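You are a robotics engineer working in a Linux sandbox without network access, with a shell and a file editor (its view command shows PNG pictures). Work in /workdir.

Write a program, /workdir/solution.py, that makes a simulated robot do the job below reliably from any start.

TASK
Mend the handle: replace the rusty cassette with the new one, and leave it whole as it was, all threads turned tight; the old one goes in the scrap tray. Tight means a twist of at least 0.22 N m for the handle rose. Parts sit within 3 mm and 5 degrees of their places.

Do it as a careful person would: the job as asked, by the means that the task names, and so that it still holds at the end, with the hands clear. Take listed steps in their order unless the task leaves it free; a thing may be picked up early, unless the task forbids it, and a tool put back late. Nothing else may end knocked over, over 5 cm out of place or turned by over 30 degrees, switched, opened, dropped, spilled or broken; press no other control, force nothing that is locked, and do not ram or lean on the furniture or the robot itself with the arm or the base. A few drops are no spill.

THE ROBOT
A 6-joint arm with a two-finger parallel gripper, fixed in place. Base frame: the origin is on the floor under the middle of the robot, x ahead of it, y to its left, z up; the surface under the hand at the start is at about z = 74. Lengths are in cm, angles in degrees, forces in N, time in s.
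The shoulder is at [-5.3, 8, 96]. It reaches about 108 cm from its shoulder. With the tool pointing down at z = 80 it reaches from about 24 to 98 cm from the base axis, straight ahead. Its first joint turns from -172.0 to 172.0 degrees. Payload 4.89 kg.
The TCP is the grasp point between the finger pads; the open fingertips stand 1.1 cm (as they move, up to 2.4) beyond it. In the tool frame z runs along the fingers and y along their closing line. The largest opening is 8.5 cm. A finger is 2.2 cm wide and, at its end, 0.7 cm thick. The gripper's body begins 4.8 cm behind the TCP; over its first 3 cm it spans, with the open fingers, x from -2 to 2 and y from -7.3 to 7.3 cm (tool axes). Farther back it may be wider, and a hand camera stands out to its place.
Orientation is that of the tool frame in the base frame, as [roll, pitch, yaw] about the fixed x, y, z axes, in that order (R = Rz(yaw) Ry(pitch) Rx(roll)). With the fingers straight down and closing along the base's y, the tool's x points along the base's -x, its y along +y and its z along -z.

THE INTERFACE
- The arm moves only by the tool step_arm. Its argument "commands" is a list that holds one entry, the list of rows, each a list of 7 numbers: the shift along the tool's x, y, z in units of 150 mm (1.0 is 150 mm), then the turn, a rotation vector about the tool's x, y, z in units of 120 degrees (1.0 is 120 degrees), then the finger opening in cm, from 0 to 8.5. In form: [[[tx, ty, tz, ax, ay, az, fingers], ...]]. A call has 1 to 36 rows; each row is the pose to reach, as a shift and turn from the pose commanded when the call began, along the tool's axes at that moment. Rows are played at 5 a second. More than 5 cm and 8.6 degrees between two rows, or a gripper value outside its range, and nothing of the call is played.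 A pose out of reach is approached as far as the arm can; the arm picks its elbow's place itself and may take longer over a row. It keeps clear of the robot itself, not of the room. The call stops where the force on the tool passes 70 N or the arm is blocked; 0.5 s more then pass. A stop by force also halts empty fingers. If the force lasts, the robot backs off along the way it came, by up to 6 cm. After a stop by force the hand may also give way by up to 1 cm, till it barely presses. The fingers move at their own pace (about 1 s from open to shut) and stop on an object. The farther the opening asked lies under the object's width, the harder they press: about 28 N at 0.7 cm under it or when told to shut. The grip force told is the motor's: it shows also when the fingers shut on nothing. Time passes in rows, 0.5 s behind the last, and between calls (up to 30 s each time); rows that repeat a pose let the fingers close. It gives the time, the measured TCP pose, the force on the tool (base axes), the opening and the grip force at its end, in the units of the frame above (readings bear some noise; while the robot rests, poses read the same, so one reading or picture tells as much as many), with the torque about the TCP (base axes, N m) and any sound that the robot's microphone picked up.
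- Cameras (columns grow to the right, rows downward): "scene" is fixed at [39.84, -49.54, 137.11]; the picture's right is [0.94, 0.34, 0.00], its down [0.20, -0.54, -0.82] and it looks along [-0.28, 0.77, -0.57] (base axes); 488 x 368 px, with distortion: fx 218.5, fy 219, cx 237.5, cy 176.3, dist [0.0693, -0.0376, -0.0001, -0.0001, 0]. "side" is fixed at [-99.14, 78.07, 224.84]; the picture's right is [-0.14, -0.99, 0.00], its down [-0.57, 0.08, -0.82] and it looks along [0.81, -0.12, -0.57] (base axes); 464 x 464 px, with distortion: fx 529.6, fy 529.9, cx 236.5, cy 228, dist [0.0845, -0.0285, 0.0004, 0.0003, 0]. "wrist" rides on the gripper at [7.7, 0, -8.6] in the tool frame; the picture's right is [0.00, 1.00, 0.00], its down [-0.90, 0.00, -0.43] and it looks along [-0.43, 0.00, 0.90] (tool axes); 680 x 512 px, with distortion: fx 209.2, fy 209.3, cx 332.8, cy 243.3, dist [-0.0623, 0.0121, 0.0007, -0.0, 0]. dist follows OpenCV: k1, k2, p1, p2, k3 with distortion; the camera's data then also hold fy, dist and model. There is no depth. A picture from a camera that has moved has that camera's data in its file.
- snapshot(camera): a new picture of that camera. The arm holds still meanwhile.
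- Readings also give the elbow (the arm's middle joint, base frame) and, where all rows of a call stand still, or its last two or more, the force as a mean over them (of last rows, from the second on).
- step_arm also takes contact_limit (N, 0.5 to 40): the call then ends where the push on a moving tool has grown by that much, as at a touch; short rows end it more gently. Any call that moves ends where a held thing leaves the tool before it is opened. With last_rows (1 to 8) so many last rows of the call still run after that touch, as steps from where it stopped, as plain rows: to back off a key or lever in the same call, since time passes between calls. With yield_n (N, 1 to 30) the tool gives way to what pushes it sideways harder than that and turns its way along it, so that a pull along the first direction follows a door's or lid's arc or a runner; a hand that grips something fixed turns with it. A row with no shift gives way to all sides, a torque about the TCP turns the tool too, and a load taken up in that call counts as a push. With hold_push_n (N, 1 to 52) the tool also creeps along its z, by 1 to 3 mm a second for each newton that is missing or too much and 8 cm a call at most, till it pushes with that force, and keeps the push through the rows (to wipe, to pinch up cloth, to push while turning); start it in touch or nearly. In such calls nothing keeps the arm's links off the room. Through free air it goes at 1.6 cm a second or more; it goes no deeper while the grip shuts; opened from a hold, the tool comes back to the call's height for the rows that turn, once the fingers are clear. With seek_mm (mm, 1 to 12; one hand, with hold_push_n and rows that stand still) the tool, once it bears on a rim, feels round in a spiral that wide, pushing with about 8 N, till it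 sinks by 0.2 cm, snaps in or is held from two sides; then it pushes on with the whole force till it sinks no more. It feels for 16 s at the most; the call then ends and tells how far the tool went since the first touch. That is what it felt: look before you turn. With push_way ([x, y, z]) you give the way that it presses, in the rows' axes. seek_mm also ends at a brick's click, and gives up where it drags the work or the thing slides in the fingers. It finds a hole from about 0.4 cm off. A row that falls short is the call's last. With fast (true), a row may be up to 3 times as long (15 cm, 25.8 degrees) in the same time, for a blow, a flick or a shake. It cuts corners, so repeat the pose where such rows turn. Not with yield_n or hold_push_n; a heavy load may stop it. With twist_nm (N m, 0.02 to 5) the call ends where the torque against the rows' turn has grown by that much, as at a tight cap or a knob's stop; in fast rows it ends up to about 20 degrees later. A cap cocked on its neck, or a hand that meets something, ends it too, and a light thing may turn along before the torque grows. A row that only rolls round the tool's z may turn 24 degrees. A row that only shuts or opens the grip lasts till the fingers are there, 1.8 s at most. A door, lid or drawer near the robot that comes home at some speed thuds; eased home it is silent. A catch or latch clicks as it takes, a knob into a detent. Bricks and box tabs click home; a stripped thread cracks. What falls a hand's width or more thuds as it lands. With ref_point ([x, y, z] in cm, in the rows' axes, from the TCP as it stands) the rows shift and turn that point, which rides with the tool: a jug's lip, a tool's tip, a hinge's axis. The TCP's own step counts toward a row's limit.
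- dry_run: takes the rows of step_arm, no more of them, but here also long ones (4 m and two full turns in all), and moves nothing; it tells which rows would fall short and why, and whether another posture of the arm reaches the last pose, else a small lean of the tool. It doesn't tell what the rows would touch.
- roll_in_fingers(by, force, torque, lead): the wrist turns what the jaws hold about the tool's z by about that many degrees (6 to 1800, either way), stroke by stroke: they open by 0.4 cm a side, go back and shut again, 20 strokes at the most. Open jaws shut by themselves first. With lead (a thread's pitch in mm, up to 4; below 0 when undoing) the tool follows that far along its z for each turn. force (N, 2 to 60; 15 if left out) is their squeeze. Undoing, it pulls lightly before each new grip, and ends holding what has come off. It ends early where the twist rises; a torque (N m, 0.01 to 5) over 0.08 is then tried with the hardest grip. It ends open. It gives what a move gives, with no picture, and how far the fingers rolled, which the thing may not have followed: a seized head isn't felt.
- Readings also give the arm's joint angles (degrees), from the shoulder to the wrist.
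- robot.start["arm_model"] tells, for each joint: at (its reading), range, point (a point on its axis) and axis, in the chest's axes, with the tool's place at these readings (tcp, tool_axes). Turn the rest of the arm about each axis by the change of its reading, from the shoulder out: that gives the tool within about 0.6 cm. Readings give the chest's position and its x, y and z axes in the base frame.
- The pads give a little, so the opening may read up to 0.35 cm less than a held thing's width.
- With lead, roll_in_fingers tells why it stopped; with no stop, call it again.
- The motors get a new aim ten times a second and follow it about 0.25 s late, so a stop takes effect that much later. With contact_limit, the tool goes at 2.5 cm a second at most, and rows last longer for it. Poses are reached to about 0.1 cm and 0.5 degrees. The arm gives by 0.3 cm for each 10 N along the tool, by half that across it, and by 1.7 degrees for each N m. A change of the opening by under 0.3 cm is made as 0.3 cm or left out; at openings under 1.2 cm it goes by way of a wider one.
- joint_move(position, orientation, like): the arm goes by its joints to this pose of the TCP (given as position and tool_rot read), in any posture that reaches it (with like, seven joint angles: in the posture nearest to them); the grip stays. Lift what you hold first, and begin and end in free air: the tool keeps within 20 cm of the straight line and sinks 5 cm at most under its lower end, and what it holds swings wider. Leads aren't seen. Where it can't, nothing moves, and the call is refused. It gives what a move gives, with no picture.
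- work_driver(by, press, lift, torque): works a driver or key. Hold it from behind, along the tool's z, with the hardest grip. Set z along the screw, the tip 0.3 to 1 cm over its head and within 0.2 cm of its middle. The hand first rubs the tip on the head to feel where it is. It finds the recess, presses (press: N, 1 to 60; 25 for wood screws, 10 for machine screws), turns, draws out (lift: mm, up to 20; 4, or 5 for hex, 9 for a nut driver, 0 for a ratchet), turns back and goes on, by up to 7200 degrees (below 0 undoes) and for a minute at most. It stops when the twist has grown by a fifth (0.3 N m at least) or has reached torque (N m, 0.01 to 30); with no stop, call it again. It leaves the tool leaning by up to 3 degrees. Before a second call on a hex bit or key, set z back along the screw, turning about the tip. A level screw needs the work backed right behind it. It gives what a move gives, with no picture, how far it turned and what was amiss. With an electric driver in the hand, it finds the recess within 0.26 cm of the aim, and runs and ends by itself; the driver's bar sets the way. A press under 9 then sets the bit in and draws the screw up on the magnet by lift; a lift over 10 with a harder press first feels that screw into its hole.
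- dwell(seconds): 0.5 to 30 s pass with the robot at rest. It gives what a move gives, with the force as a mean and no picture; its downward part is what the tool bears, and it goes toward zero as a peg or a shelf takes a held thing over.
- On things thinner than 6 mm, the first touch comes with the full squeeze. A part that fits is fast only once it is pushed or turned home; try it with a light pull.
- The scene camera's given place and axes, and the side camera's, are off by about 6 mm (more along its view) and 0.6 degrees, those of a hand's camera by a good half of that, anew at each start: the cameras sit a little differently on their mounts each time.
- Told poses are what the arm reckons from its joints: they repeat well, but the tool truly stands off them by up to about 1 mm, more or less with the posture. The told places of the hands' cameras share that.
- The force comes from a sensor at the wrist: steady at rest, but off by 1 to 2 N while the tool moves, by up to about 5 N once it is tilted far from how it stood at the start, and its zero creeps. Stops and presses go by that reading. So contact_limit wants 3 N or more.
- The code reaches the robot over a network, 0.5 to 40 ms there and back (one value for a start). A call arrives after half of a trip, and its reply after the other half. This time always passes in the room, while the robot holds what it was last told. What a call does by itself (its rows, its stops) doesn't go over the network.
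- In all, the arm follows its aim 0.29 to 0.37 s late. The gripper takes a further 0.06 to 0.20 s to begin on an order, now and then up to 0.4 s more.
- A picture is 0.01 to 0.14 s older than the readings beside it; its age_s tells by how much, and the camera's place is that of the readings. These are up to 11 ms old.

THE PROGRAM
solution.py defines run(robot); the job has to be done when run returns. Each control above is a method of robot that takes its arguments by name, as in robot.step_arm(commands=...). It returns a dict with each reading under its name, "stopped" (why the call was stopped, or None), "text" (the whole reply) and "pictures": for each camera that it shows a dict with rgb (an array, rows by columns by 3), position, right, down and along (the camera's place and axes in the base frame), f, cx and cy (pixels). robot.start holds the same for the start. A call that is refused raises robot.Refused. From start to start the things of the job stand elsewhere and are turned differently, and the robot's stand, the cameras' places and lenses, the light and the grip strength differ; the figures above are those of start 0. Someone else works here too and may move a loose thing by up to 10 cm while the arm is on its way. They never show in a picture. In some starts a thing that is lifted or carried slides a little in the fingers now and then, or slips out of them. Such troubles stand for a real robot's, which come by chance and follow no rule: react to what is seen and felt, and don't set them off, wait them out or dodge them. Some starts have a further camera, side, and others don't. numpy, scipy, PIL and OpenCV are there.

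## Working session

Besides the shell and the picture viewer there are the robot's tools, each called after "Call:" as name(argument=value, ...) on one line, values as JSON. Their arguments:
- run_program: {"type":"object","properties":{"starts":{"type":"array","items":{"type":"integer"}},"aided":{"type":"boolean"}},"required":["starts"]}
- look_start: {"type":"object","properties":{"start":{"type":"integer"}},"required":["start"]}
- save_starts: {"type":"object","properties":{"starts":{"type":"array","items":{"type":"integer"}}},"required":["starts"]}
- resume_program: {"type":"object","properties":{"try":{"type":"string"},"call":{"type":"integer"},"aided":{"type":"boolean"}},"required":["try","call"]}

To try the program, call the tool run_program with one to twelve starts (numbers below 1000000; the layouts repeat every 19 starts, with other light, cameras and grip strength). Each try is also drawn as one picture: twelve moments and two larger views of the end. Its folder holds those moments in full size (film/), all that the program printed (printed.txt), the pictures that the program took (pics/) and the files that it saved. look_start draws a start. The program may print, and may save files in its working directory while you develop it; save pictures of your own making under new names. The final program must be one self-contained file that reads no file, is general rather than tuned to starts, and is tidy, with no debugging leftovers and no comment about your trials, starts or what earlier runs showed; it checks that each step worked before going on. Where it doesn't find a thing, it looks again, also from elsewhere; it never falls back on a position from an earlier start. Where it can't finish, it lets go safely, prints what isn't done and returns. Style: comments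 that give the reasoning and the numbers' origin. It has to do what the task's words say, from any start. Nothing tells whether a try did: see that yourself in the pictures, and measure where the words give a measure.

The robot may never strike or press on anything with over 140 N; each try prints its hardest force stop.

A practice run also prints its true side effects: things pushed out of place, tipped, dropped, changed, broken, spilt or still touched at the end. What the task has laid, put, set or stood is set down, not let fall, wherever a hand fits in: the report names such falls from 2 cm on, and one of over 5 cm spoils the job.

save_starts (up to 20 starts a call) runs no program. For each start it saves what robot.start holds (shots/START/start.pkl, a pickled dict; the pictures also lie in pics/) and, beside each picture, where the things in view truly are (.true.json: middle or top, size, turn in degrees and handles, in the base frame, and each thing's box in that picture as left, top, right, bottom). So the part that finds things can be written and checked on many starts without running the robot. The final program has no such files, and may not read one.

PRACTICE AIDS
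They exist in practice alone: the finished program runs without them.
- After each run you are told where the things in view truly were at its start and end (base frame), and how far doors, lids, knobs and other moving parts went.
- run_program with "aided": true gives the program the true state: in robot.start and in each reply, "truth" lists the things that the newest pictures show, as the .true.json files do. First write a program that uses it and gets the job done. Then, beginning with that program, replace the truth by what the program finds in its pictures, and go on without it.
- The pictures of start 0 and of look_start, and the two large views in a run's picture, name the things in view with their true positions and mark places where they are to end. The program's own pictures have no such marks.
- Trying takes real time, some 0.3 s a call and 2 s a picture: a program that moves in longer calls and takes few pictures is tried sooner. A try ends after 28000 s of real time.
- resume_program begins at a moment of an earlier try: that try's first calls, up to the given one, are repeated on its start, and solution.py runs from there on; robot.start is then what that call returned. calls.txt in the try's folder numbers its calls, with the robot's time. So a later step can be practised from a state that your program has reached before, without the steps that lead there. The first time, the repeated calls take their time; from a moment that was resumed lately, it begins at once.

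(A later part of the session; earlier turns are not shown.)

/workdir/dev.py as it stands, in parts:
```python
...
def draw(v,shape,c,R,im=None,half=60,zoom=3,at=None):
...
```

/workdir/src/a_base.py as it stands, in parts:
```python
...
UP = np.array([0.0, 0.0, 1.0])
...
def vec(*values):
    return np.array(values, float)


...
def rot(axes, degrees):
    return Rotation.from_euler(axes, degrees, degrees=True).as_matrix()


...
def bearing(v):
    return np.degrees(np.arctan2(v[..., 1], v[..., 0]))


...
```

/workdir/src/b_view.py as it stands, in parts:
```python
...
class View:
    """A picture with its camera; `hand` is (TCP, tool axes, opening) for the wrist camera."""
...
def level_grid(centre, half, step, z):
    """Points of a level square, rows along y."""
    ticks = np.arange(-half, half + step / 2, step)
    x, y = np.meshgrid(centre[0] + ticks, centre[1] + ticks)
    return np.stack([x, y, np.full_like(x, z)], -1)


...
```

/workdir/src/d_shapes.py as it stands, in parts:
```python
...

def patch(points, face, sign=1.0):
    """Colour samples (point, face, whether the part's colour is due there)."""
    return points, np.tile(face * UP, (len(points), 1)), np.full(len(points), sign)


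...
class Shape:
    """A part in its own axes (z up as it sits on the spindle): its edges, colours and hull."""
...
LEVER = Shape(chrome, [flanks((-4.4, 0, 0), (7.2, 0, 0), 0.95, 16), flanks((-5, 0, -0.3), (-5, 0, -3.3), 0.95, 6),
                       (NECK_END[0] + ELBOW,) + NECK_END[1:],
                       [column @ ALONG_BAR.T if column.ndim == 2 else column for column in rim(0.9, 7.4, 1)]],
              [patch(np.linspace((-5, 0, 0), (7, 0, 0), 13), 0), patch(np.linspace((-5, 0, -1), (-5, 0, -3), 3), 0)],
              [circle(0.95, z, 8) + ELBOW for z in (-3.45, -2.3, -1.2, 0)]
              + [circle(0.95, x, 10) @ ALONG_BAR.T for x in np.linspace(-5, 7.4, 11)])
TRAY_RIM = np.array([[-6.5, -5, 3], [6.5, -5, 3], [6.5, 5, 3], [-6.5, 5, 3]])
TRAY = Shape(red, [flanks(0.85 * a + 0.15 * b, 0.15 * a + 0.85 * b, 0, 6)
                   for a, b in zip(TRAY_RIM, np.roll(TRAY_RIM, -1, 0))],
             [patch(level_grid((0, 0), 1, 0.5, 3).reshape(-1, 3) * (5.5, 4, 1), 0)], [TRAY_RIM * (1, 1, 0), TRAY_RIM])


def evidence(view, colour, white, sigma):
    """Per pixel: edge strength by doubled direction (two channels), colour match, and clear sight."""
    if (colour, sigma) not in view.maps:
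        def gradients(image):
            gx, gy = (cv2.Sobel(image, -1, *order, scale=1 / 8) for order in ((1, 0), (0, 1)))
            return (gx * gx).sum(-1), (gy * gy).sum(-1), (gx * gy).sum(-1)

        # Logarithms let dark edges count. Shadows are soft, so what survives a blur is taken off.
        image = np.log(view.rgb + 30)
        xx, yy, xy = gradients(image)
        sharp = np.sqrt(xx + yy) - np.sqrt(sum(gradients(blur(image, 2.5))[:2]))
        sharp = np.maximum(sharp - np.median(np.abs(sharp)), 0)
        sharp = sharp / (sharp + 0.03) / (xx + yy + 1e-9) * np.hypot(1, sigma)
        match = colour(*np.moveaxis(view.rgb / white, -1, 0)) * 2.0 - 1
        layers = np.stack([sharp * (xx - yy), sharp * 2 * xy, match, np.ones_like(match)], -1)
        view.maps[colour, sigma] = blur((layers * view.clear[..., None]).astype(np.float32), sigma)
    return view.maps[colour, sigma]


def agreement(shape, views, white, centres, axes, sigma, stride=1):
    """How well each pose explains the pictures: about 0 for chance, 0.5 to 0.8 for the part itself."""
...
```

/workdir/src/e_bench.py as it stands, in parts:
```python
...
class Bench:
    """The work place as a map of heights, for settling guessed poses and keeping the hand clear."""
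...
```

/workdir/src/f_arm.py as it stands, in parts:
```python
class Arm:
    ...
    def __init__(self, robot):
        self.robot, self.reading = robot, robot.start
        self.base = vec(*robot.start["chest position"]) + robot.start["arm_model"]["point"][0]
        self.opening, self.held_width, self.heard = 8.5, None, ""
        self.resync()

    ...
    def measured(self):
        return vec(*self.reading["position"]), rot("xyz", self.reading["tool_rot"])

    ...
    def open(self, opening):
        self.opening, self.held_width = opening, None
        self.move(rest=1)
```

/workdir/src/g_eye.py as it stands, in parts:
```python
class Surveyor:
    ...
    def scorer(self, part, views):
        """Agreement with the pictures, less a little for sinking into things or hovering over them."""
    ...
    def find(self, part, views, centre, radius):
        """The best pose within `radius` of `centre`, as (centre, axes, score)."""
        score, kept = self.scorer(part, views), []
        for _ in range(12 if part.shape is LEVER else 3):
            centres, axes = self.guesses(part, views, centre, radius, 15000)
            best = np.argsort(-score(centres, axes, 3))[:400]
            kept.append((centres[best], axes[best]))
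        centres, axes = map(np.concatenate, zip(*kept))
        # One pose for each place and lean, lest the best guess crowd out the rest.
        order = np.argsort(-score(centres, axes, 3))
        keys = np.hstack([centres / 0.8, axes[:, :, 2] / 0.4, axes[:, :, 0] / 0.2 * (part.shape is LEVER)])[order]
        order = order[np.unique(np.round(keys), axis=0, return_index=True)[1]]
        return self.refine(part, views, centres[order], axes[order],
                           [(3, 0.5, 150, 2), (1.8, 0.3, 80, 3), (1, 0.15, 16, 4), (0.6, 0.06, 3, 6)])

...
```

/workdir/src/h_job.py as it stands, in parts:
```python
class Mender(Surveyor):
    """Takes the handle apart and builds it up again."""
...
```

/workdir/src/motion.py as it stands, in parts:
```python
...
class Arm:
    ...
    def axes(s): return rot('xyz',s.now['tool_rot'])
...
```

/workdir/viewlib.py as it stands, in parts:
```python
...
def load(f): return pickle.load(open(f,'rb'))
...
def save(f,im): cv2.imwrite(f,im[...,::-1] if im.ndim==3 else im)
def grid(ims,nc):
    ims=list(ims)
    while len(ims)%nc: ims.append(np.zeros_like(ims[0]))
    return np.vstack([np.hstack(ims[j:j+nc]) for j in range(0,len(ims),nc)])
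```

```bash
cd /workdir && cat src/h_job.py
```

```text
class Mender(Surveyor):
    """Takes the handle apart and builds it up again."""

    def __init__(self, robot):
        super().__init__(robot)
        # grip: where the TCP stands when the fingertips are 1 mm over the part's foot (the lever is
        # held at its elbow). spare: how much higher it may be held. seat and top: heights of its origin
        # and of its upper face when mounted. park: its place on the door meanwhile.
        self.lever = Part("lever", LEVER, 1.9, (-4.8, 0, -0.05), 0.8, seat=5.85, park=(11.5, -3.1))
        self.rose = Part("rose", ROSE, 5.2, (0, 0, 1.45), 0.6, seat=0.9, top=1.7, park=(6.2, 0))
        self.bush = Part("bush", BUSH, 1.8, (0, 0, 2.18), 0.3, seat=1.8, top=1.4, park=(-3.6, -3.6))
        self.rusty = Part("rusty cassette", RUSTY, 3.8, (0, 0, 1.97), 0.3, seat=0.8, top=1.2)
        self.cassette = Part("new cassette", CASSETTE, 3.8, (0, 0, 1.97), 0.3, seat=0.8, top=1.2)
        self.held = None            # the held part, with its centre and axes in the tool's axes
        self.strokes_due = 4        # the rose's thread is 3.2 turns long, and a stroke is 240 degrees

    # ---- choosing poses

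    def choose(self, part, tcps, axes, costs, width, back=0.0):
        """The cheapest of these tool poses that is in reach and leaves the hand clear, or None."""
        arm, bench = self.arm, self.bench
        angles = arm.angles(tcps, axes)
        outer, inner = arm.wrist(tcps, axes)
        costs = (costs + np.abs(wrap(angles[:, 0] - bench.front)) / 360 + 0.05 * RANDOM.random(len(tcps)))
        fine = arm.reaches(tcps + UP, axes) & (np.abs(angles[:, 0] - arm.outward(outer)) < 160)
        tight, roomy = bench.ground(part, 0.15), bench.ground(part, 0.7)
        points = np.concatenate([hand_points(width), hand_points(width + 1.3), hand_points(width + 1.3) - back * UP])
        joints = circle(5, -5, 8)       # the undersides of the wrist's housings
        best = None
        for k in np.flatnonzero(fine)[np.argsort(costs[fine])]:
            if best is not None and costs[k] > costs[best]:
                break
            hand = np.concatenate([placed(points, tcps[k], axes[k]), outer[k] + joints, inner[k] + joints - 2 * UP])
            if gap(hand, tight) > 0:
                costs[k] += 0.6 * (gap(hand, roomy) < 0)
                if best is None or costs[k] < costs[best]:
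                    best = k
        return best

    def true_grasps(self, part):
        """Grasps along the part's own axis, which leave it ready for the spindle: TCPs, axes, costs."""
        spins = (0, 180) if part is self.lever else range(0, 360, 10)
        spin, higher = (grid.ravel() for grid in np.meshgrid(spins, np.linspace(0, part.spare, 4)))
        lean = part.axes
        if part is self.lever and tilt(lean) < 16 and abs(lean[2, 0]) < 0.06:
            lean = rot("z", bearing(lean[:, 0]))        # the pads themselves bring a hanging neck plumb
        axes = lean @ rot("z", spin[:, None]) @ DOWN
        tcps = part.centre + (part.grip + higher[:, None] * UP) @ lean.T
        costs = 1.5 * higher / part.spare + 2 * np.abs(axes[:, 2, 1]) + (part is self.lever) * spin / 90
        return tcps, axes, costs, lean

    def makeshift_grasps(self, part):
        """Grasps across a part that lies badly: TCPs, axes, costs and the width between the pads."""
        if part is self.lever:      # anywhere on the bar
            grid = np.meshgrid(np.arange(-2.5, 5, 1.0), (0, 180), range(-40, 41, 20), range(-20, 21, 10))
            along, spin, pitch, roll = (values.ravel() for values in grid)
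            bar = part.axes[:, 0]
            level = rot("yz", (-np.degrees(np.arcsin(bar[2])), bearing(bar)))
            axes = level @ rot("z", spin[:, None]) @ DOWN @ rot("yx", np.stack([pitch, roll], -1))
            tcps = part.centre + along[:, None] * bar - (fingertip(1.9) - 0.8) * axes[:, :, 2]
            fine = axes[:, 2, 2] < -0.7
            return tcps[fine], axes[fine], (np.abs(along) / 5 + np.abs(pitch) / 20 + np.abs(roll) / 20)[fine], 1.9
        width, middle = (3.7, -0.5) if part is self.bush else (part.width, 0.0)     # the bush by its flange
        normal = part.axes[:, 2]
        headings = np.arange(0, 360, 10.0) if abs(normal[2]) > 0.98 else bearing(normal) + vec(0, 180)
        grid = np.meshgrid(headings, range(-40, 71, 10), (-0.8, -0.4, 0, 0.4, 0.8), (0.3, 0.5, 0.8, 1.2))
        heading, pitch, aside, depth = (values.ravel() for values in grid)
        axes = rot("z", heading[:, None]) @ DOWN @ rot("y", pitch[:, None])
        tcps = (part.centre + middle * normal - aside[:, None] * axes[:, :, 0]
                - (fingertip(width) - depth)[:, None] * axes[:, :, 2])
        # The pitch at which the hand would hold the part upright, and how far that is beyond its range.
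        upright = np.degrees(np.arctan2(axes[:, :, 0] @ normal, -axes[:, :, 2] @ normal))
        beyond = np.abs(upright - np.clip(upright, -45, 70))
        costs = np.where(beyond < 67, beyond / 30 + np.abs(pitch) / 200, 6 + np.abs(pitch) / 10)
        return tcps, axes, costs + np.abs(aside) / 2 + (1.2 - depth), width

    # ---- taking and laying

    def take(self, part, tcp, axes, width, part_axes):
        arm = self.arm
        arm.open(width + 1.3)
        back = tcp - 2.0 * axes[:, 2]
        self.travel(back, axes)
        if part is self.cassette and tilt(part_axes) < 45 and not self.on_spindle(part, part.centre, part.axes):
            self.square_yaw(part, self.look())
            part_axes = part.axes
        state, part.state = part.state, "lost"
        if arm.move(back, step=0.5, contact_limit=5) or arm.move(tcp, step=0.4, contact_limit=5):
            if np.linalg.norm(arm.measured[0] - tcp) > 0.2:
                raise Dropped
        tcp = arm.measured[0]
        if not arm.grip(width):
            raise Dropped
        centre = axes.T @ (part.centre - tcp) * (1, 0, 1)       # the pads have centred it
        self.held, part.state = (part, centre, axes.T @ part_axes), "held"
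        self.load = placed(part.shape.hull, *self.held[1:])

    def let_go(self):
        """Open a little, so that the fingers push nothing aside, and draw back."""
        arm = self.arm
        width = arm.held_width or arm.reading["gripper_width"]
        self.held, self.load = None, np.zeros((0, 3))
        arm.open(min(max(width, arm.opening) + 1.3, 8.5))
        arm.to_height(arm.tcp[2] + 2.5, step=1.5)

    def poses_for(self, centres, part_axes):
        """The tool poses that give the held part these poses."""
        _, centre, axes = self.held
        turned = part_axes @ axes.T
        return centres - turned @ centre, turned

    def lay(self, centres, part_axes, costs):
        """Set the held part down in the best of these poses."""
        arm, part = self.arm, self.held[0]
        tcps, axes = self.poses_for(centres, part_axes)
        k = self.choose(part, tcps, axes, costs, arm.held_width)
        if k is None:
            raise Failed(f"there is no room to put down the {part.name}")
        self.travel(tcps[k], axes[k])
        # It may have slid down in the fingers or drooped, so the last stretch is felt.
        height = tcps[k, 2]
        arm.to_height(min(arm.tcp[2], height + 2.5), step=2)
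        arm.to_height(min(arm.tcp[2], height + 0.8), step=0.4, contact_limit=8)
        arm.to_height(height - 0.5, step=0.2, contact_limit=4)
        part.centre, part.axes, part.state = np.broadcast_to(centres, tcps.shape)[k], part_axes[k], "loose"
        self.let_go()

    def lay_level(self, point):
        """Set the held round part down upright, at any heading."""
        part = self.held[0]
        spins = rot("z", np.arange(0, 360, 10.0)[:, None])
        swing = wrap(self.arm.angles(*self.poses_for(point, spins))[:, 0] - bearing(-self.arm.axes[:, 0]))
        self.lay(point - part.shape.hull[:, 2].min() * UP, spins, np.abs(swing) / 720)

    def park_lever(self):
        """The bar lies across the door, and the neck hangs over its edge.

        A neck that sticks out sideways swings down when let go, which rolls the bar 1.5 cm its way.
        """
        bench = self.bench
        roll = np.arange(-180, 180, 5.0)
        part_axes = rot("xz", np.stack([roll, np.full_like(roll, bench.front)], -1))
        centres = bench.at(*self.lever.park, 0.95) + 1.5 * part_axes[:, :, 2] * (1, 1, 0)
        self.lay(centres, part_axes, np.abs(roll) / 30)
        self.lever.centre, self.lever.axes = bench.at(*self.lever.park, 0.95), rot("z", bench.front)

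    def free_spot(self):
        """The roomiest place on the bare table that leaves the arm reach to lean the hand."""
        bench = self.bench
        ground = bench.ground()
        free = bench.bare & (ground(bench.cells) < bench.table + 0.1)
        free = cv2.morphologyEx(free.astype(np.uint8), cv2.MORPH_CLOSE, np.ones((3, 3)))
        room = bench.COARSE * cv2.distanceTransform(np.pad(free, 1), cv2.DIST_L2, 3)[1:-1, 1:-1]
        reach = np.linalg.norm((bench.cells - self.arm.base)[..., :2], axis=-1)
        merit = (np.minimum(room, 11) - np.maximum(reach - 75, 0) - np.maximum(45 - reach, 0)
                 - 0.1 * np.linalg.norm(bench.cells - bench.at(4, 0, 0), axis=-1))
        return bench.cells[np.unravel_index(merit.argmax(), merit.shape)]

    def set_right(self, part):
        """Pick up a part anyhow and lay it down better.

        A disc on its back is taken with the hand leaning one way and let go leaning the other way,
        past its tipping point. Where the hand has no room to lean, it is first moved into the open.
        """
        tcps, axes, costs, width = self.makeshift_grasps(part)
        k = self.choose(part, tcps, axes, costs, width, 2.0)
        if k is None:
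            raise Failed(f"the {part.name} lies where the hand cannot take it")
        self.take(part, tcps[k], axes[k], width, part.axes)
        if part is self.lever:
            return self.park_lever()
        heading, pitch = (values.ravel() for values in np.meshgrid(range(0, 360, 15), range(-50, 71, 5)))
        part_axes = rot("z", heading[:, None]) @ DOWN @ rot("y", pitch[:, None]) @ self.held[2]
        centres = self.free_spot() - (part_axes[:, 2] @ part.shape.hull.T).min(1)[:, None] * UP
        self.lay(centres, part_axes, (tilt(part_axes) if costs[k] < 6 else 180 - tilt(part_axes)) / 10)
        part.state = "lost"

    def fetch(self, part):
        """Get the part into the hand, upright and free of the spindle's catch or thread."""
        for _ in range(5):
            self.locate(part)
            tcps, axes, costs, lean = self.true_grasps(part)
            k = self.choose(part, tcps, axes, costs, part.width, 2.0) if tilt(part.axes) < 42 else None
            if k is not None:
                break
            self.set_right(part)
        else:
            raise Failed(f"the {part.name} could not be set upright")
        self.take(part, tcps[k], axes[k], part.width, lean)
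        if self.on_spindle(part, part.centre, part.axes):
            if part is self.rose:
                self.unscrew()
            # Slowly at first: the lever's catch lets go at about 10 N.
            if self.arm.to_height(self.arm.tcp[2] + 1.0, step=0.25, contact_limit=30):
                raise Dropped

    # ---- the spindle

    def unscrew(self):
        """Turn the held rose anticlockwise, following its 1 mm pitch, till a light pull lifts it."""
        arm = self.arm
        tcp = vec(*self.bench.origin[:2], arm.tcp[2])
        middle = arm.outward(tcp)
        for _ in range(9):
            if self.strokes_due <= 0 and not arm.to_height(arm.tcp[2] + 0.6, step=0.15, contact_limit=7):
                return
            arm.open(6.3)
            arm.move(tcp, tool_axes(middle - 120), swing=8 if tilt(arm.axes @ DOWN) > 1 else 20)
            if not arm.grip(self.rose.width):
                raise Dropped
            tcp = tcp + 0.067 * UP
            arm.move(tcp, tool_axes(middle + 120), swing=20)
            self.strokes_due -= 1
            self.held = self.rose, self.held[1] * UP, DOWN
        raise Failed("the rose does not come off")

    def thread(self, part):
        """Lower the held part over the spindle. The chamfer guides it in from 2 mm and 6 degrees off."""
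        arm, bench = self.arm, self.bench
        spins = {self.lever: [0], self.cassette: range(0, 360, 90)}.get(part, range(0, 360, 10))
        part_axes = rot("z", bench.yaw + vec(*spins)[:, None])
        seat = bench.origin + part.seat * UP
        offset = ELBOW * (part is self.lever)
        tcps, axes = self.poses_for(seat - part_axes @ offset + 0.1 * UP, part_axes)
        k = self.choose(part, tcps, axes, np.zeros(len(tcps)), part.width)
        if k is None:
            raise Failed(f"there is no room to fit the {part.name}")
        self.travel(tcps[k], axes[k], rest=1)
        over = vec(*tcps[k, :2], arm.tcp[2])
        # If it stops on the tip, it has slid or turned in the fingers: try to either side.
        tries = [(0, 0), (0.3, 0), (-0.3, 0), (0.55, 0), (-0.55, 0)]
        if part is self.cassette:
            tries[1:] = [(0, 13), (0, -13), (0.3, 0), (-0.3, 0), (0, 26), (0, -26), (0, 39), (0, -39)]
        for aside, spin in tries:
            if aside or spin:
                arm.to_height(over[2])
                swing = rot("z", spin)
                arm.move(seat + swing @ (over + aside * axes[k, :, 0] - seat), swing @ axes[k], rest=1)
            arm.to_height(tcps[k, 2] - 0.3, step=0.2, contact_limit=15)
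            if arm.measured[0][2] < tcps[k, 2] + 1.3:
                part.centre, part.axes = seat - part_axes[k] @ offset, part_axes[k]
                return True
        return False

    def sits_at(self, part, top):
        """Press the mounted part home with the fingertips, and tell if its face stands this high."""
        part.state = "mounted"
        height = self.touch(self.bench.at(0, 0, top), bearing(-self.arm.axes[:, 0]), 6.0) - self.bench.origin[2]
        return -0.17 < height - top < 0.22

    def tighten(self):
        """Screw the rose down. Twice the twist asked for is well under what makes the pads slip."""
        arm, rose = self.arm, self.rose
        arm.open(6.3)
        tcp = self.bench.at(0, 0, rose.seat + 0.2) + rose.grip
        self.travel(tcp, tool_axes(arm.outward(tcp)))
        arm.move(tcp, step=0.5, contact_limit=5)
        for _ in range(4):      # a call ends after a minute, tight or not
            arm.reading = self.robot.roll_in_fingers(by=1620, force=20, lead=1.0, torque=0.45)
            arm.resync()
            tight = "torque asked for" in (arm.reading["stopped"] or "")
            if tight:
                break
        arm.opening = 6.3
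        arm.to_height(arm.tcp[2] + 2.5, step=1.5)
        return tight

    # ---- the steps; each tells whether it worked

    def take_off(self, part):
        self.fetch(part)
        if part is self.lever:
            self.park_lever()
        else:
            self.lay_level(self.bench.at(*part.park, 0))
        return self.confirm(part)

    def scrap(self, part):
        tray = self.bench.tray
        self.fetch(part)
        self.locate(tray)
        self.lay_level(tray.centre + 0.4 * UP)
        return self.confirm(part)

    def put_on(self, part):
        arm = self.arm
        self.fetch(part)
        if not self.thread(part):       # lay it down, to take it afresh
            if part is self.lever:
                self.park_lever()
            else:
                self.lay_level(self.free_spot())
            return False
        if part is self.lever:          # its catch takes at 22 to 29 N
            arm.heard = ""
            for force in (20, 15, 12):
                if "snap" not in arm.heard:
                    arm.to_height(arm.tcp[2] - 0.8, step=0.12, contact_limit=force)
            arm.resync()
            self.let_go()
            part.state = "mounted"
            return "snap" in arm.heard
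        arm.resync()
        self.let_go()
        if part is self.rose:           # loose, it rests on the thread's start, 3 mm high
            return self.sits_at(part, part.top + 0.3) and self.tighten() and self.sits_at(part, part.top)
        return self.sits_at(part, part.top)

    def persist(self, step, part):
        for _ in range(7):
            try:
                if step(part):
                    return
            except Dropped:
                print(f"The {part.name} is not in the hand; looking for it.")
                if self.held:
                    part.centre = self.arm.measured[0] + self.arm.axes @ self.held[1]
                self.robot.dwell(seconds=1.0)
                self.arm.resync()
                self.let_go()
            part.state = "lost"
        raise Failed(f"the {part.name} could not be handled")

    def prepare(self):
        views = self.survey()
        bench = self.bench
        bench.parts = [self.lever, self.rose, self.bush, self.rusty, self.cassette]
        for part in bench.parts[:4]:
            part.axes, part.state = rot("z", bench.yaw), "mounted"
            part.centre = bench.at(5.0 * (part is self.lever), 0, part.seat)
        for part in (bench.tray, self.cassette):
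            centre, axes, score = self.find(part, views, bench.at(8, -3, 0), 38)
            if score > FOUND:
                self.believe(part, views, centre, axes)
            else:
                self.search(part)

    def withdraw(self):
        """Put down what is still held, and lift the hand clear."""
        if self.held:
            part = self.held[0]
            try:
                if not self.on_spindle(part, self.arm.tcp + self.arm.axes @ self.held[1], self.arm.axes @ self.held[2]):
                    self.travel(self.free_spot() + 8 * UP, tool_axes(self.bench.front))
                    self.arm.to_height(self.bench.table, step=0.4, contact_limit=5)
            except Dropped:
                pass
            self.let_go()
        if self.bench:
            self.travel(self.bench.at(4, -14, 18), tool_axes(self.bench.front))


def run(robot):
    job = Mender(robot)
    steps = [("take off the lever", job.take_off, job.lever),
             ("unscrew the rose", job.take_off, job.rose),
             ("take off the bush", job.take_off, job.bush),
             ("put the rusty cassette in the scrap tray", job.scrap, job.rusty),
             ("fit the new cassette", job.put_on, job.cassette),
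             ("put back the bush", job.put_on, job.bush),
             ("screw the rose tight", job.put_on, job.rose),
             ("push the lever home", job.put_on, job.lever)]
    try:
        job.prepare()
        while steps:
            job.persist(*steps[0][1:])
            print("Done:", steps.pop(0)[0])
    except (Failed, Dropped, robot.Refused) as trouble:
        print(f"Stopped: {trouble}. Not done:", "; ".join(step[0] for step in steps))
    try:
        job.withdraw()
    except (Dropped, robot.Refused):
        print("The hand could not be drawn clear.")
```

```bash
cd /workdir && cat src/z_debug.py dev.py viewlib.py; ls runs | tail -30
```

```text
# ---------------- practice only: logging
import pickle, time as _time, copy as _copy
np.set_printoptions(suppress=True, precision=2, linewidth=200)
NAMES={'lever':'door lever','rose':'handle rose','bush':'nylon bush','rusty cassette':'rusty cassette','new cassette':'cassette','scrap tray':'scrap tray'}
class Log:
    n=0; truth={}; save=True
def _look(self):
    r=self.robot.snapshot(camera="wrist"); Log.n+=1
    view=View(r["pictures"]["wrist"],(*self.arm.measured,self.arm.reading["gripper_width"]),self.mount); view.n=Log.n
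    view.truth={o['name']:o for o in r.get('truth') or []}; Log.truth.update(view.truth)
    if self.bench: self.bench.note(view)
    return view
Surveyor.look=_look
def L(self,p): return self.bench.axes.T@(p-self.bench.origin)
def err(self,part,c,A):
    o=Log.truth.get(NAMES[part.name])
    if not o: return ''
    c=c+A@{LEVER:vec(.75,0,-1.25),TRAY:vec(0,0,1.5)}.get(part.shape,0*UP)
    return f"err {self.bench.axes.T@(c-o['centre'])} tilt {tilt(A):.0f}/{o['tilt']}"
def dump(self,tag,part,views,**kw):
    b=self.bench
    pickle.dump(dict(views=[(v.picture,v.clear>.5) for v in views],mount=self.mount,white=self.white,door=vec(*b.origin,b.yaw),base=self.arm.base,seen=b.seen,bare=b.bare,
        parts={p.name:(p.centre,p.axes,p.state) for p in b.parts+[b.tray]},name=part.name,truth=Log.truth.get(NAMES[part.name]),**kw),open(f'd{Log.n:03d}_{tag}_{part.name.replace(" ","_")}.pkl','wb'))
def wrapm(cls,name,after):
    f=getattr(cls,name)
    def g(self,*a,**k):
        t=_time.process_time(); r=f(self,*a,**k); after(self,r,_time.process_time()-t,*a,**k); return r
    setattr(cls,name,g)
def T(self): return f"[{self.arm.reading['time']:.0f}s #{Log.n}]"
def _find(self,r,dt,part,views,centre,radius):
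    print(' ',T(self),'find',part.name,'r',radius,L(self,r[0]),f'tilt {tilt(r[1]):.0f} score {r[2]:.2f}',err(self,part,r[0],r[1]),f'{dt:.0f}s')
    if self.bench.tray.centre is not None and part.centre is not None or r[2]<.4: dump(self,'find',part,views,centre=centre,radius=radius,result=r)
wrapm(Surveyor,'find',_find)
def _refine(self,r,dt,part,views,*a,**k): Log.last=r,views
wrapm(Surveyor,'refine',_refine)
def _confirm(self,r,dt,part):
    if VERBOSE or not r: print(' ',T(self),'confirm',part.name,r,L(self,Log.last[0][0]),f'{Log.last[0][2]:.2f}',err(self,part,*Log.last[0][:2]))
    if not r or part.shape is LEVER: dump(self,'confirm',part,Log.last[1],result=Log.last[0])
wrapm(Surveyor,'confirm',_confirm)
def _survey(self,r,dt):
    o=Log.truth.get('handle rose'); print(' ',T(self),'door',self.bench.origin,round(self.bench.yaw,1),'mount',self.mount,o and self.bench.origin-o['centre']+[0,0,.9])
wrapm(Surveyor,'survey',_survey)
wrapm(Surveyor,'touch',lambda self,r,dt,p,*a: (VERBOSE or abs(r-p[2])>.12) and print(' ',T(self),f'touch {r-p[2]:+.2f}',self.arm.reading['force']))
def _yaw(self,r,dt,part,view):
    o=Log.truth.get('cassette'); o and print('   yaw err',round(wrap(bearing(part.axes[:,0])-o['yaw'],90),1))
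wrapm(Surveyor,'square_yaw',_yaw)
def _take(self,r,dt,part,tcp,axes,*a):
    ang=self.arm.angles(tcp,axes)-[self.bench.front,0,0]
    if VERBOSE or np.abs(ang[1:]).max()>1: print(' ',T(self),'took',part.name,ang.round(),'held',self.held[1],'tcp',L(self,self.arm.measured[0]),self.arm.reading['force'],self.arm.reading['gripper_width'])
wrapm(Mender,'take',_take)
wrapm(Mender,'thread',lambda self,r,dt,part: (VERBOSE or not r) and print(' ',T(self),'thread',part.name,r,L(self,self.arm.measured[0]+self.arm.axes@self.held[1]),self.arm.reading['force']))
VERBOSE=True
import glob as _g
for _f in sorted(_g.glob('/workdir/src/[a-h]_*.py')): exec(open(_f).read())
import pickle,json,glob,time,os
from viewlib import save,grid,load
np.set_printoptions(suppress=True,precision=2,linewidth=170)
def mk(d,mount=np.zeros(6)):
    if isinstance(d,str): d=load(d)
    v=View(d['pic'],(np.array(d['pos']),rot('xyz',d['rot']),d['w']),mount); v.truth={o['name']:o for o in d.get('truth',[])}; return v
def true_door(v):
    r=v.truth['handle rose']; c=np.array(r['centre'][:2])
    if abs(r['yaw']+45)<1: c=np.round(c/.70711)*.70711
    return vec(*c,78.4,r['yaw'])
def draw(v,shape,c,R,im=None,half=60,zoom=3,at=None):
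    P,T,f,w,b=shape.edges; eye=(v.position-c)@R; sight=eye-P
    shown=np.maximum((sight*f).sum(-1),(sight*w).sum(-1))>=0
    px=v.project(c+(P+b[:,None]*unit(np.cross(T,sight)))@R.T)[shown]
    m=np.round(v.project(c+R@shape.hull.mean(0) if at is None else at)).astype(int)
    im=np.pad(v.picture['rgb'],((300,300),(300,300),(0,0)))
    m=np.clip(m,-200,700)
    im=cv2.resize(np.ascontiguousarray(im[m[1]+300-half:m[1]+300+half,m[0]+300-half:m[0]+300+half]),None,fx=zoom,fy=zoom,interpolation=cv2.INTER_CUBIC)
    if im.shape[:2]!=(int(2*half*zoom),)*2: im=np.zeros((int(2*half*zoom),)*2+(3,),np.uint8)
    for q in (px-m+half+.5)*zoom-.5: cv2.circle(im,tuple(np.round(q).astype(int)),1,(0,0,255),-1)
    return im
def white_of(vs,d):
    P=d[:3]+level_grid((4,0),5.5,.5,0).reshape(-1,3)*(1.7,1,1)@rot('z',d[3]).T
    return np.median(np.concatenate([v.colours(P)[v.sees(P)] for v in vs]),0)
SH={'handle rose':ROSE,'nylon bush':BUSH,'cassette':CASSETTE,'rusty cassette':RUSTY,'door lever':LEVER}
import pickle, cv2, numpy as np
def load(f): return pickle.load(open(f,'rb'))
def project(pic,P):
    P=np.atleast_2d(np.asarray(P,float))-pic['position']
    z=P@pic['along']; x=P@pic['right']/z; y=P@pic['down']/z
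    k1,k2,p1,p2,k3=pic['dist']; r2=x*x+y*y; d=1+k1*r2+k2*r2*r2+k3*r2**3
    xd=x*d+2*p1*x*y+p2*(r2+2*x*x); yd=y*d+p1*(r2+2*y*y)+2*p2*x*y
    return np.stack([pic['f']*xd+pic['cx'],pic['fy']*yd+pic['cy']],-1)
def ortho(pic,c,u,v,w,h,res):
    xs=(np.arange(int(w/res))-int(w/res)/2+.5)*res; ys=(np.arange(int(h/res))-int(h/res)/2+.5)*res
    X,Y=np.meshgrid(xs,ys)
    P=np.array(c)+X[...,None]*np.array(u)+Y[...,None]*np.array(v)
    q=project(pic,P.reshape(-1,3)).reshape(*X.shape,2).astype(np.float32)
    return cv2.remap(pic['rgb'],q[...,0],q[...,1],cv2.INTER_CUBIC)
def save(f,im): cv2.imwrite(f,im[...,::-1] if im.ndim==3 else im)
def grid(ims,nc):
    ims=list(ims)
    while len(ims)%nc: ims.append(np.zeros_like(ims[0]))
    return np.vstack([np.hstack(ims[j:j+nc]) for j in range(0,len(ims),nc)])
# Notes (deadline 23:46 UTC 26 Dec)
Door frame: origin spindle, x along lever. Door top z=78.4 (table 74), x -6..14, y +-6. Robot at door (36..56,-56..-76). Leaflet front edge y>=14..23, 26.5 high. Lever rest out of reach.
Stack: backplate r2.2 78.4-78.8; cassette r1.9 78.8-79.6 (square hole ~0.85); bush flange r1.85 79.6-79.8, sleeve r0.9 to 80.8; rose r2.6 78.5-80.1 hole r~.95; lever neck 80.8-85.2, r0.95, length 13.4, 1.7 N. Spindle 0.8 sq, top z 82.9, chamfer .4.
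Fingertip beyond TCP: 2.41 @2.6 open, 2.25 @3.8, 2.03 @5.25, 1.1 @8.5.
Lever: pops at 10 N ('heard: pop'), snaps at ~28 N ('heard: snap'); parks stable crosswise on door with neck hanging (rolls 11 deg).
Rose: pitch 1 mm, ~3.2 turns, rests at +0.3 when free. roll_in_fingers(by>0, lead=1, torque=.45) tightens; pads slip at ~.75 without stripping. Torque readings chatter.
Cassette: 15 N straight push seats it from +-0.2 cm, +-6 deg. Arm sticks +-0.1 cm in small moves; better after >=1 cm approach.
Troubles: new cassette moved 6 cm on approach; slides in fingers; slip-outs (random, not reproduced in replay); cassette can land flipped (underside plain brass).
j6 = j1 - heading (heading = camera->fingers direction). Arm axis at (6,0); worst rose r=90.4 (TCP z<=90.8 with tool down).
006_start17
007_start17
008_start17
009_start17
010_start17
011_start17
012_start17
013_start17
014_start17
015_start17
016_start17
017_start17
018_start17
019_start18
019_start2
019_start5
020_start2
021_start0
021_start1
021_start10
021_start11
021_start2
021_start3
021_start4
021_start5
021_start6
021_start7
021_start8
021_start9
022_start3
```

```bash
cd /workdir && ls runs/022_start3 runs/022_start3/pics | head -80; cat runs/022_start3/printed.txt | head -70
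```

```text
runs/022_start3:
calls.txt
d007_find_scrap_tray.pkl
d010_confirm_lever.pkl
d021_confirm_lever.pkl
film
film.png
pics
printed.txt
solution.py

runs/022_start3/pics:
000_scene.json
000_scene.png
000_side.json
000_side.png
000_wrist.json
000_wrist.png
004_wrist.json
004_wrist.png
006_wrist.json
006_wrist.png
008_wrist.json
008_wrist.png
011_wrist.json
011_wrist.png
013_wrist.json
013_wrist.png
016_wrist.json
016_wrist.png
018_wrist.json
018_wrist.png
049_wrist.json
049_wrist.png
052_wrist.json
052_wrist.png
054_wrist.json
054_wrist.png
113_wrist.json
113_wrist.png
131_wrist.json
131_wrist.png
143_wrist.json
143_wrist.png
153_wrist.json
153_wrist.png
156_wrist.json
156_wrist.png
159_wrist.json
159_wrist.png
178_wrist.json
178_wrist.png
199_wrist.json
199_wrist.png
234_wrist.json
234_wrist.png
236_wrist.json
236_wrist.png
238_wrist.json
238_wrist.png
  [32s #7] touch +0.20 [1.6, -0.4, -0.7]
  [34s #7] door [16.09 75.76 78.41] 315.1 mount [ 0.21 -0.15 -0.57 -0.53  0.07 -0.07] [-0.21  0.06  0.01]
  [34s #7] find scrap tray r 38 [36.01  1.87 -4.31] tilt 0 score 0.36 err [-1.73 -1.66  0.1 ] tilt 0/0 5s
  [34s #7] find new cassette r 38 [ -2.87 -10.49  -3.98] tilt 5 score 0.55 err [-0.22 -0.14  0.03] tilt 5/0 5s
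  [54s #7] took lever [-90.   0.  -0.] held [-4.78  0.   -0.08] tcp [0.22 0.   5.78] [0.1, 0.8, 0.8] 1.88
  [75s #10] confirm lever True [11.56 -2.64  0.85] 0.52 err [ 0.14  0.26 -0.09] tilt 3/11
Done: take off the lever
  [86s #10] took rose [ 0.  0. -0.] held [-0.   -0.    1.48] tcp [0.08 0.03 2.41] [2.6, 0.0, 0.1] 5.2
  [156s #11] confirm rose True [6.02 0.06 0.8 ] 0.55 err [-0.18 -0.11  0.01] tilt 0/0
Done: unscrew the rose
  [164s #11] took bush [ 0.  0. -0.] held [ 0.02 -0.    2.19] tcp [-0.02  0.02  4.  ] [1.6, -0.9, 0.7] 1.8
  [176s #12] confirm bush True [-3.69 -3.6   0.6 ] 0.71 err [-0.2  -0.04  0.01] tilt 0/0
Done: take off the bush
  [185s #12] took rusty cassette [50.  0. -0.] held [ 0.05 -0.    1.98] tcp [-0.02  0.03  2.8 ] [0.6, 0.2, 0.2] 3.76
  [193s #13] confirm scrap tray True [36.02  4.36 -4.31] 0.40 err [-1.72  0.83  0.1 ] tilt 0/0
  [205s #14] confirm rusty cassette True [35.8   4.24 -3.52] 0.56 err [-0.25 -0.14  0.09] tilt 0/0
Done: put the rusty cassette in the scrap tray
  [210s #15] confirm new cassette True [ -2.87 -10.44  -4.  ] 0.67 err [-0.22 -0.09  0.01] tilt 0/0
   yaw err -0.3
  [216s #16] took new cassette [ 5.  0. -0.] held [0.04 0.   1.93] tcp [ -2.86 -10.4   -2.04] [1.1, -0.2, 0.9] 3.8
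  [226s #16] thread new cassette True [0.07 0.05 0.83] [2.5, -4.8, 4.0]
  [238s #16] touch -0.01 [0.5, 0.6, -0.6]
Done: fit the new cassette
  [241s #17] confirm bush True [-3.7  -3.61  0.6 ] 0.74 err [-0.21 -0.05  0.01] tilt 0/0
  [247s #17] took bush [ 5.  0. -0.] held [-0.02 -0.    2.19] tcp [-3.7  -3.63  2.79] [0.9, 0.4, 0.2] 1.76
  [255s #17] thread bush True [-0.02 -0.01  1.81] [0.5, -0.3, 4.4]
  [266s #17] touch +0.05 [1.0, 1.2, -0.3]
Done: put back the bush
  [268s #18] confirm rose True [6.   0.07 0.8 ] 0.56 err [-0.2  -0.1   0.01] tilt 0/0
  [276s #18] took rose [45.  0. -0.] held [0.04 0.   1.51] tcp [5.99 0.13 2.33] [1.2, 0.6, 0.5] 5.16
  [286s #18] thread rose True [0.08 0.02 1.22] [3.5, -1.5, 9.6]
  [297s #18] touch -0.04 [0.9, 0.5, -0.8]
  [401s #18] touch -0.03 [1.1, 0.2, -0.3]
Done: screw the rose tight
  [410s #21] confirm lever True [11.56 -2.71  0.85] 0.48 err [ 0.11  0.2  -0.1 ] tilt 3/11
  [419s #21] took lever [ 0.  0. -0.] held [-4.79 -0.   -0.09] tcp [11.56 -7.5   0.76] [0.7, 1.1, 0.2] 1.88
  [437s #21] thread lever True [5.34 0.02 5.88] [0.4, 0.1, 2.4]
Done: push the lever home
```

```bash
cd /workdir && python - <<'E'
import json,glob
for s in (0,3,5):
    for f in sorted(glob.glob(f'shots/{s}/pics/*.true.json')):
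        d=json.load(open(f))
        L=d if isinstance(d,list) else d.get('things',d)
        for o in L:
            if 'tray' in o['name']: print(s,f,o)
E
```

```text
0 shots/0/pics/000_scene.true.json {'name': 'scrap tray', 'centre': [25.7, 64.6, 75.5], 'size': [13.0, 10.0, 3.0], 'yaw': -136.0, 'tilt': 0, 'foot_top_z': [74.0, 77.0], 'box': [269, 144, 296, 160]}
0 shots/0/pics/000_side.true.json {'name': 'scrap tray', 'centre': [25.7, 64.6, 75.5], 'size': [13.0, 10.0, 3.0], 'yaw': -136.0, 'tilt': 0, 'foot_top_z': [74.0, 77.0], 'box': [204, 350, 248, 388]}
0 shots/0/pics/000_wrist.true.json {'name': 'scrap tray', 'centre': [25.7, 64.6, 75.5], 'size': [13.0, 10.0, 3.0], 'yaw': -136.0, 'tilt': 0, 'foot_top_z': [74.0, 77.0], 'box': [413, 191, 493, 270]}
3 shots/3/pics/000_scene.true.json {'name': 'scrap tray', 'centre': [45.3, 51.6, 75.5], 'size': [13.0, 10.0, 3.0], 'yaw': -45.0, 'tilt': 0, 'foot_top_z': [74.0, 77.0], 'box': [309, 140, 341, 162]}
3 shots/3/pics/000_side.true.json {'name': 'scrap tray', 'centre': [45.3, 51.6, 75.5], 'size': [13.0, 10.0, 3.0], 'yaw': -45.0, 'tilt': 0, 'foot_top_z': [74.0, 77.0], 'box': [192, 299, 229, 331]}
3 shots/3/pics/000_wrist.true.json {'name': 'scrap tray', 'centre': [45.3, 51.6, 75.5], 'size': [13.0, 10.0, 3.0], 'yaw': -45.0, 'tilt': 0, 'foot_top_z': [74.0, 77.0], 'box': [291, 227, 362, 292]}
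```

```bash
cd /workdir && cat > t6.py <<'E'
from dev import *
def loadd(f):
    d=load(f); vs=[]
    for pic,clear in d['views']:
        v=View(pic,None,d['mount']); v.clear=clear.astype(np.float32); vs.append(v)
    d['vs']=vs; return d
if __name__=='__main__':
    d=loadd('runs/022_start3/d007_find_scrap_tray.pkl')
    t=d['truth']; c=vec(*t['centre'])-1.5*UP+vec(-.2,.06,0); R=rot('z',t['yaw'])
    ims=[draw(v,TRAY,c,R,half=90,zoom=2) for v in d['vs']]
    ims+=[draw(v,TRAY,*d['result'][:2],half=90,zoom=2) for v in d['vs']]
    save('v/tray.png',grid(ims,4))
E
python t6.py
```

```text
(no output)
```

View /workdir/v/tray.png

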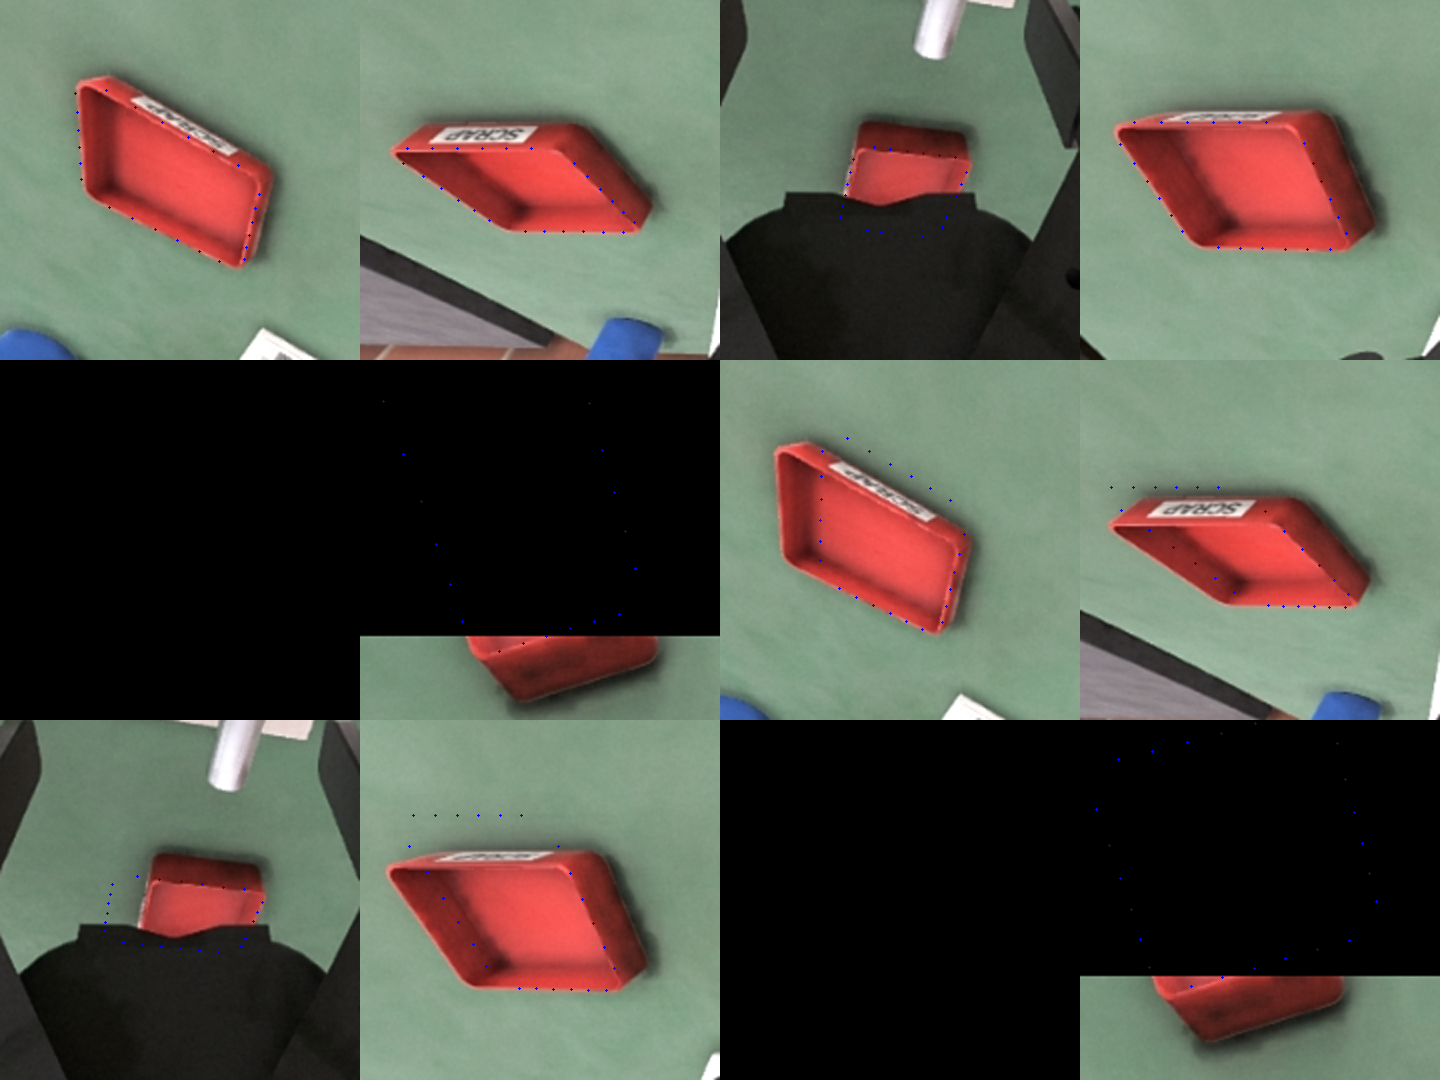

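View /workdir/runs/022_start3/pics/113_wrist.png

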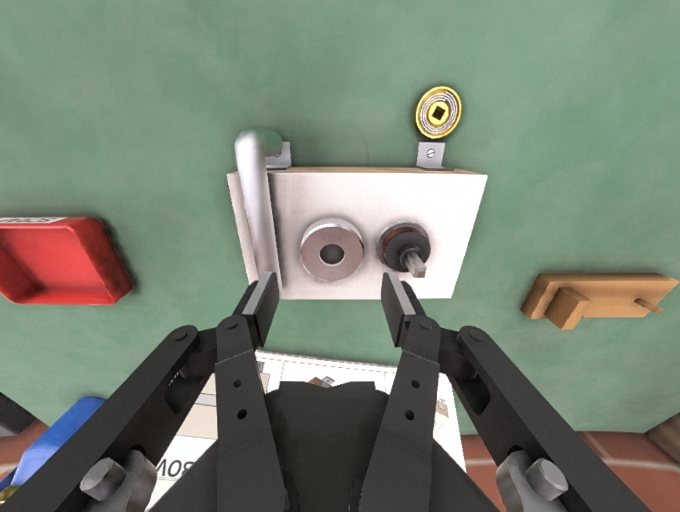

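```bash
cd /workdir && python - <<'E'
import re
p='src/g_eye.py'; s=open(p).read()
s=s.replace("""        keys = np.hstack([centres / 0.8, axes[:, :, 2] / 0.4, axes[:, :, 0] / 0.2 * (part.shape is LEVER)])[order]
""","""        oblong = part.shape in (LEVER, TRAY)
        keys = np.hstack([centres / 0.8, axes[:, :, 2] / 0.4, axes[:, :, 0] / 0.2 * oblong])[order]
""")
open(p,'w').write(s)
p='src/d_shapes.py'; s=open(p).read()
s=s.replace("[patch(level_grid((0, 0), 1, 0.5, 3).reshape(-1, 3) * (5.5, 4, 1), 0)]","[patch(level_grid((0, 0), 1, 0.5, 3).reshape(-1, 3) * (6.0, 4.5, 1), 0)]")
open(p,'w').write(s)
E
cat > t7.py <<'E'
from t6 import *
class FakeArm: pass
def surveyor(d):
    s=Mender.__new__(Mender); s.arm=FakeArm(); s.arm.base=d['base']; s.mount=d['mount']; s.white=d['white']
    s.bench=Bench(d['door'],d['base']); s.bench.seen=d['seen']; s.bench.bare=d['bare']
    class R: start={'chest position':[0,0,0],'arm_model':{'point':[d['base']]},'position':[0,0,0],'tool_rot':[180,0,180]}
    m=Mender(R); m.bench=s.bench; m.mount=s.mount; m.white=s.white
    m.bench.parts=[m.lever,m.rose,m.bush,m.rusty,m.cassette]
    m.P={p.name:p for p in m.bench.parts+[m.bench.tray]}
    for k,(c,a,st) in d['parts'].items(): p=m.P[k]; p.centre,p.axes,p.state=c,a,st
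    return m
if __name__=='__main__':
    d=loadd('runs/022_start3/d007_find_scrap_tray.pkl'); m=surveyor(d)
    t=d['truth']; c=vec(*t['centre'])-1.5*UP+vec(-.2,.06,0); R=rot('z',t['yaw'])
    sc=m.scorer(m.bench.tray,d['vs'])
    for sg in (3,1.8,1,.6): print(sg,sc(np.array([c,d['result'][0]]),np.array([R,d['result'][1]]),sg))
    for i in range(3):
        r=m.find(m.bench.tray,d['vs'],d['centre'],d['radius']); print(r[0]-c,bearing(r[1][:,0]),r[2])
E
python t7.py
```

```text
3 [0.46 0.36]
1.8 [0.44 0.38]
1 [0.34 0.36]
0.6 [0.28 0.35]
[-2.04 -0.07  0.01] -136.37263024977602 0.3498343735053393
[-2.05 -0.06  0.01] -136.36890669572756 0.34974812837238695
[-2.05 -0.07  0.01] 43.576868445628755 0.3497784607098871
```

```bash
cd /workdir && python - <<'E'
p='src/d_shapes.py'; s=open(p).read()
a=s.index("TRAY = Shape("); b=s.index("def evidence")
s=s[:a]+"""TRAY = Shape(red, [box_outline(6.5, 5, 3, 0)],
             [patch(box_outline(6.0, 4.5, 3, 0)[0] * (1, 1, 0) + 3 * UP, 0),
              box_outline(6.5, 5, 3, 0.6)[::2][:2] + (np.full(48, -1.0),)], [TRAY_RIM * (1, 1, 0), TRAY_RIM])


"""+s[b:]
s=s.replace('''def patch(points''','''def box_outline(half_x, half_y, height, margin):
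    """Edge samples of an open box's outline: the foot of the near walls and the top of the far ones."""
    out = np.repeat([rot("z", 90 * k)[:, 0] for k in range(4)], 6, 0)
    along = np.cross(UP, out)
    foot = (out + np.tile(np.linspace(-0.75, 0.75, 6), 4)[:, None] * along) * (half_x, half_y, 0) + margin * out
    faces = np.concatenate([out, -out])
    return np.concatenate([foot, foot + height * UP]), np.tile(along, (2, 1)), faces, faces, np.zeros(48)


def patch(points''')
open(p,'w').write(s)
E
python t7.py
```

```text
3 [0.59 0.39]
1.8 [0.47 0.3 ]
1 [0.29 0.23]
0.6 [0.2  0.19]
[-1.7  -0.31  0.01] -135.18099821665243 0.24323072914030158
[-1.71 -0.31  0.01] 44.80195190258147 0.24326451941119073
[0.33 1.98 0.28] -136.12890419793027 0.25618248562533064
```

```bash
cd /workdir && cat > t8.py <<'E'
from t7 import *
d=loadd('runs/022_start3/d007_find_scrap_tray.pkl'); m=surveyor(d)
t=d['truth']; c=vec(*t['centre'])-1.5*UP+vec(-.2,.06,0); R=rot('z',t['yaw'])
ims=[draw(v,TRAY,c,R,half=70,zoom=5) for v in d['vs'][:4]]
save('v/tray.png',grid(ims,2))
for hx,hy,h in [(6.5,5,3),(6.4,4.9,3),(6.6,5.1,3),(6.7,5.2,3),(6.3,4.8,3),(6.5,5,2.8),(6.5,5,3.2)]:
    o=box_outline(hx,hy,h,0)
    for nm,sl in (('foot',slice(0,24)),('top',slice(24,48))):
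        S=Shape(red,[[x[sl] for x in o]],[patch(np.array([[0,0,3.]]),0)],[TRAY_RIM])
        print(hx,hy,h,nm,[round(float(agreement(S,d['vs'],d['white'],c[None],R[None],sg)[0]),2) for sg in (3,1.8,1,.6)])
E
python t8.py
```

```text
6.5 5 3 foot [1.19, 0.9, 0.6, 0.47]
6.5 5 3 top [0.94, 0.92, 0.85, 0.8]
6.4 4.9 3 foot [1.21, 0.93, 0.65, 0.53]
6.4 4.9 3 top [0.97, 0.97, 0.92, 0.86]
6.6 5.1 3 foot [1.15, 0.88, 0.58, 0.45]
6.6 5.1 3 top [0.89, 0.84, 0.74, 0.67]
6.7 5.2 3 foot [1.11, 0.85, 0.6, 0.51]
6.7 5.2 3 top [0.82, 0.74, 0.61, 0.54]
6.3 4.8 3 foot [1.21, 0.94, 0.7, 0.59]
6.3 4.8 3 top [0.98, 0.98, 0.92, 0.87]
6.5 5 2.8 foot [1.19, 0.9, 0.6, 0.47]
6.5 5 2.8 top [0.95, 0.94, 0.86, 0.81]
6.5 5 3.2 foot [1.19, 0.9, 0.6, 0.47]
6.5 5 3.2 top [0.82, 0.71, 0.55, 0.47]
```

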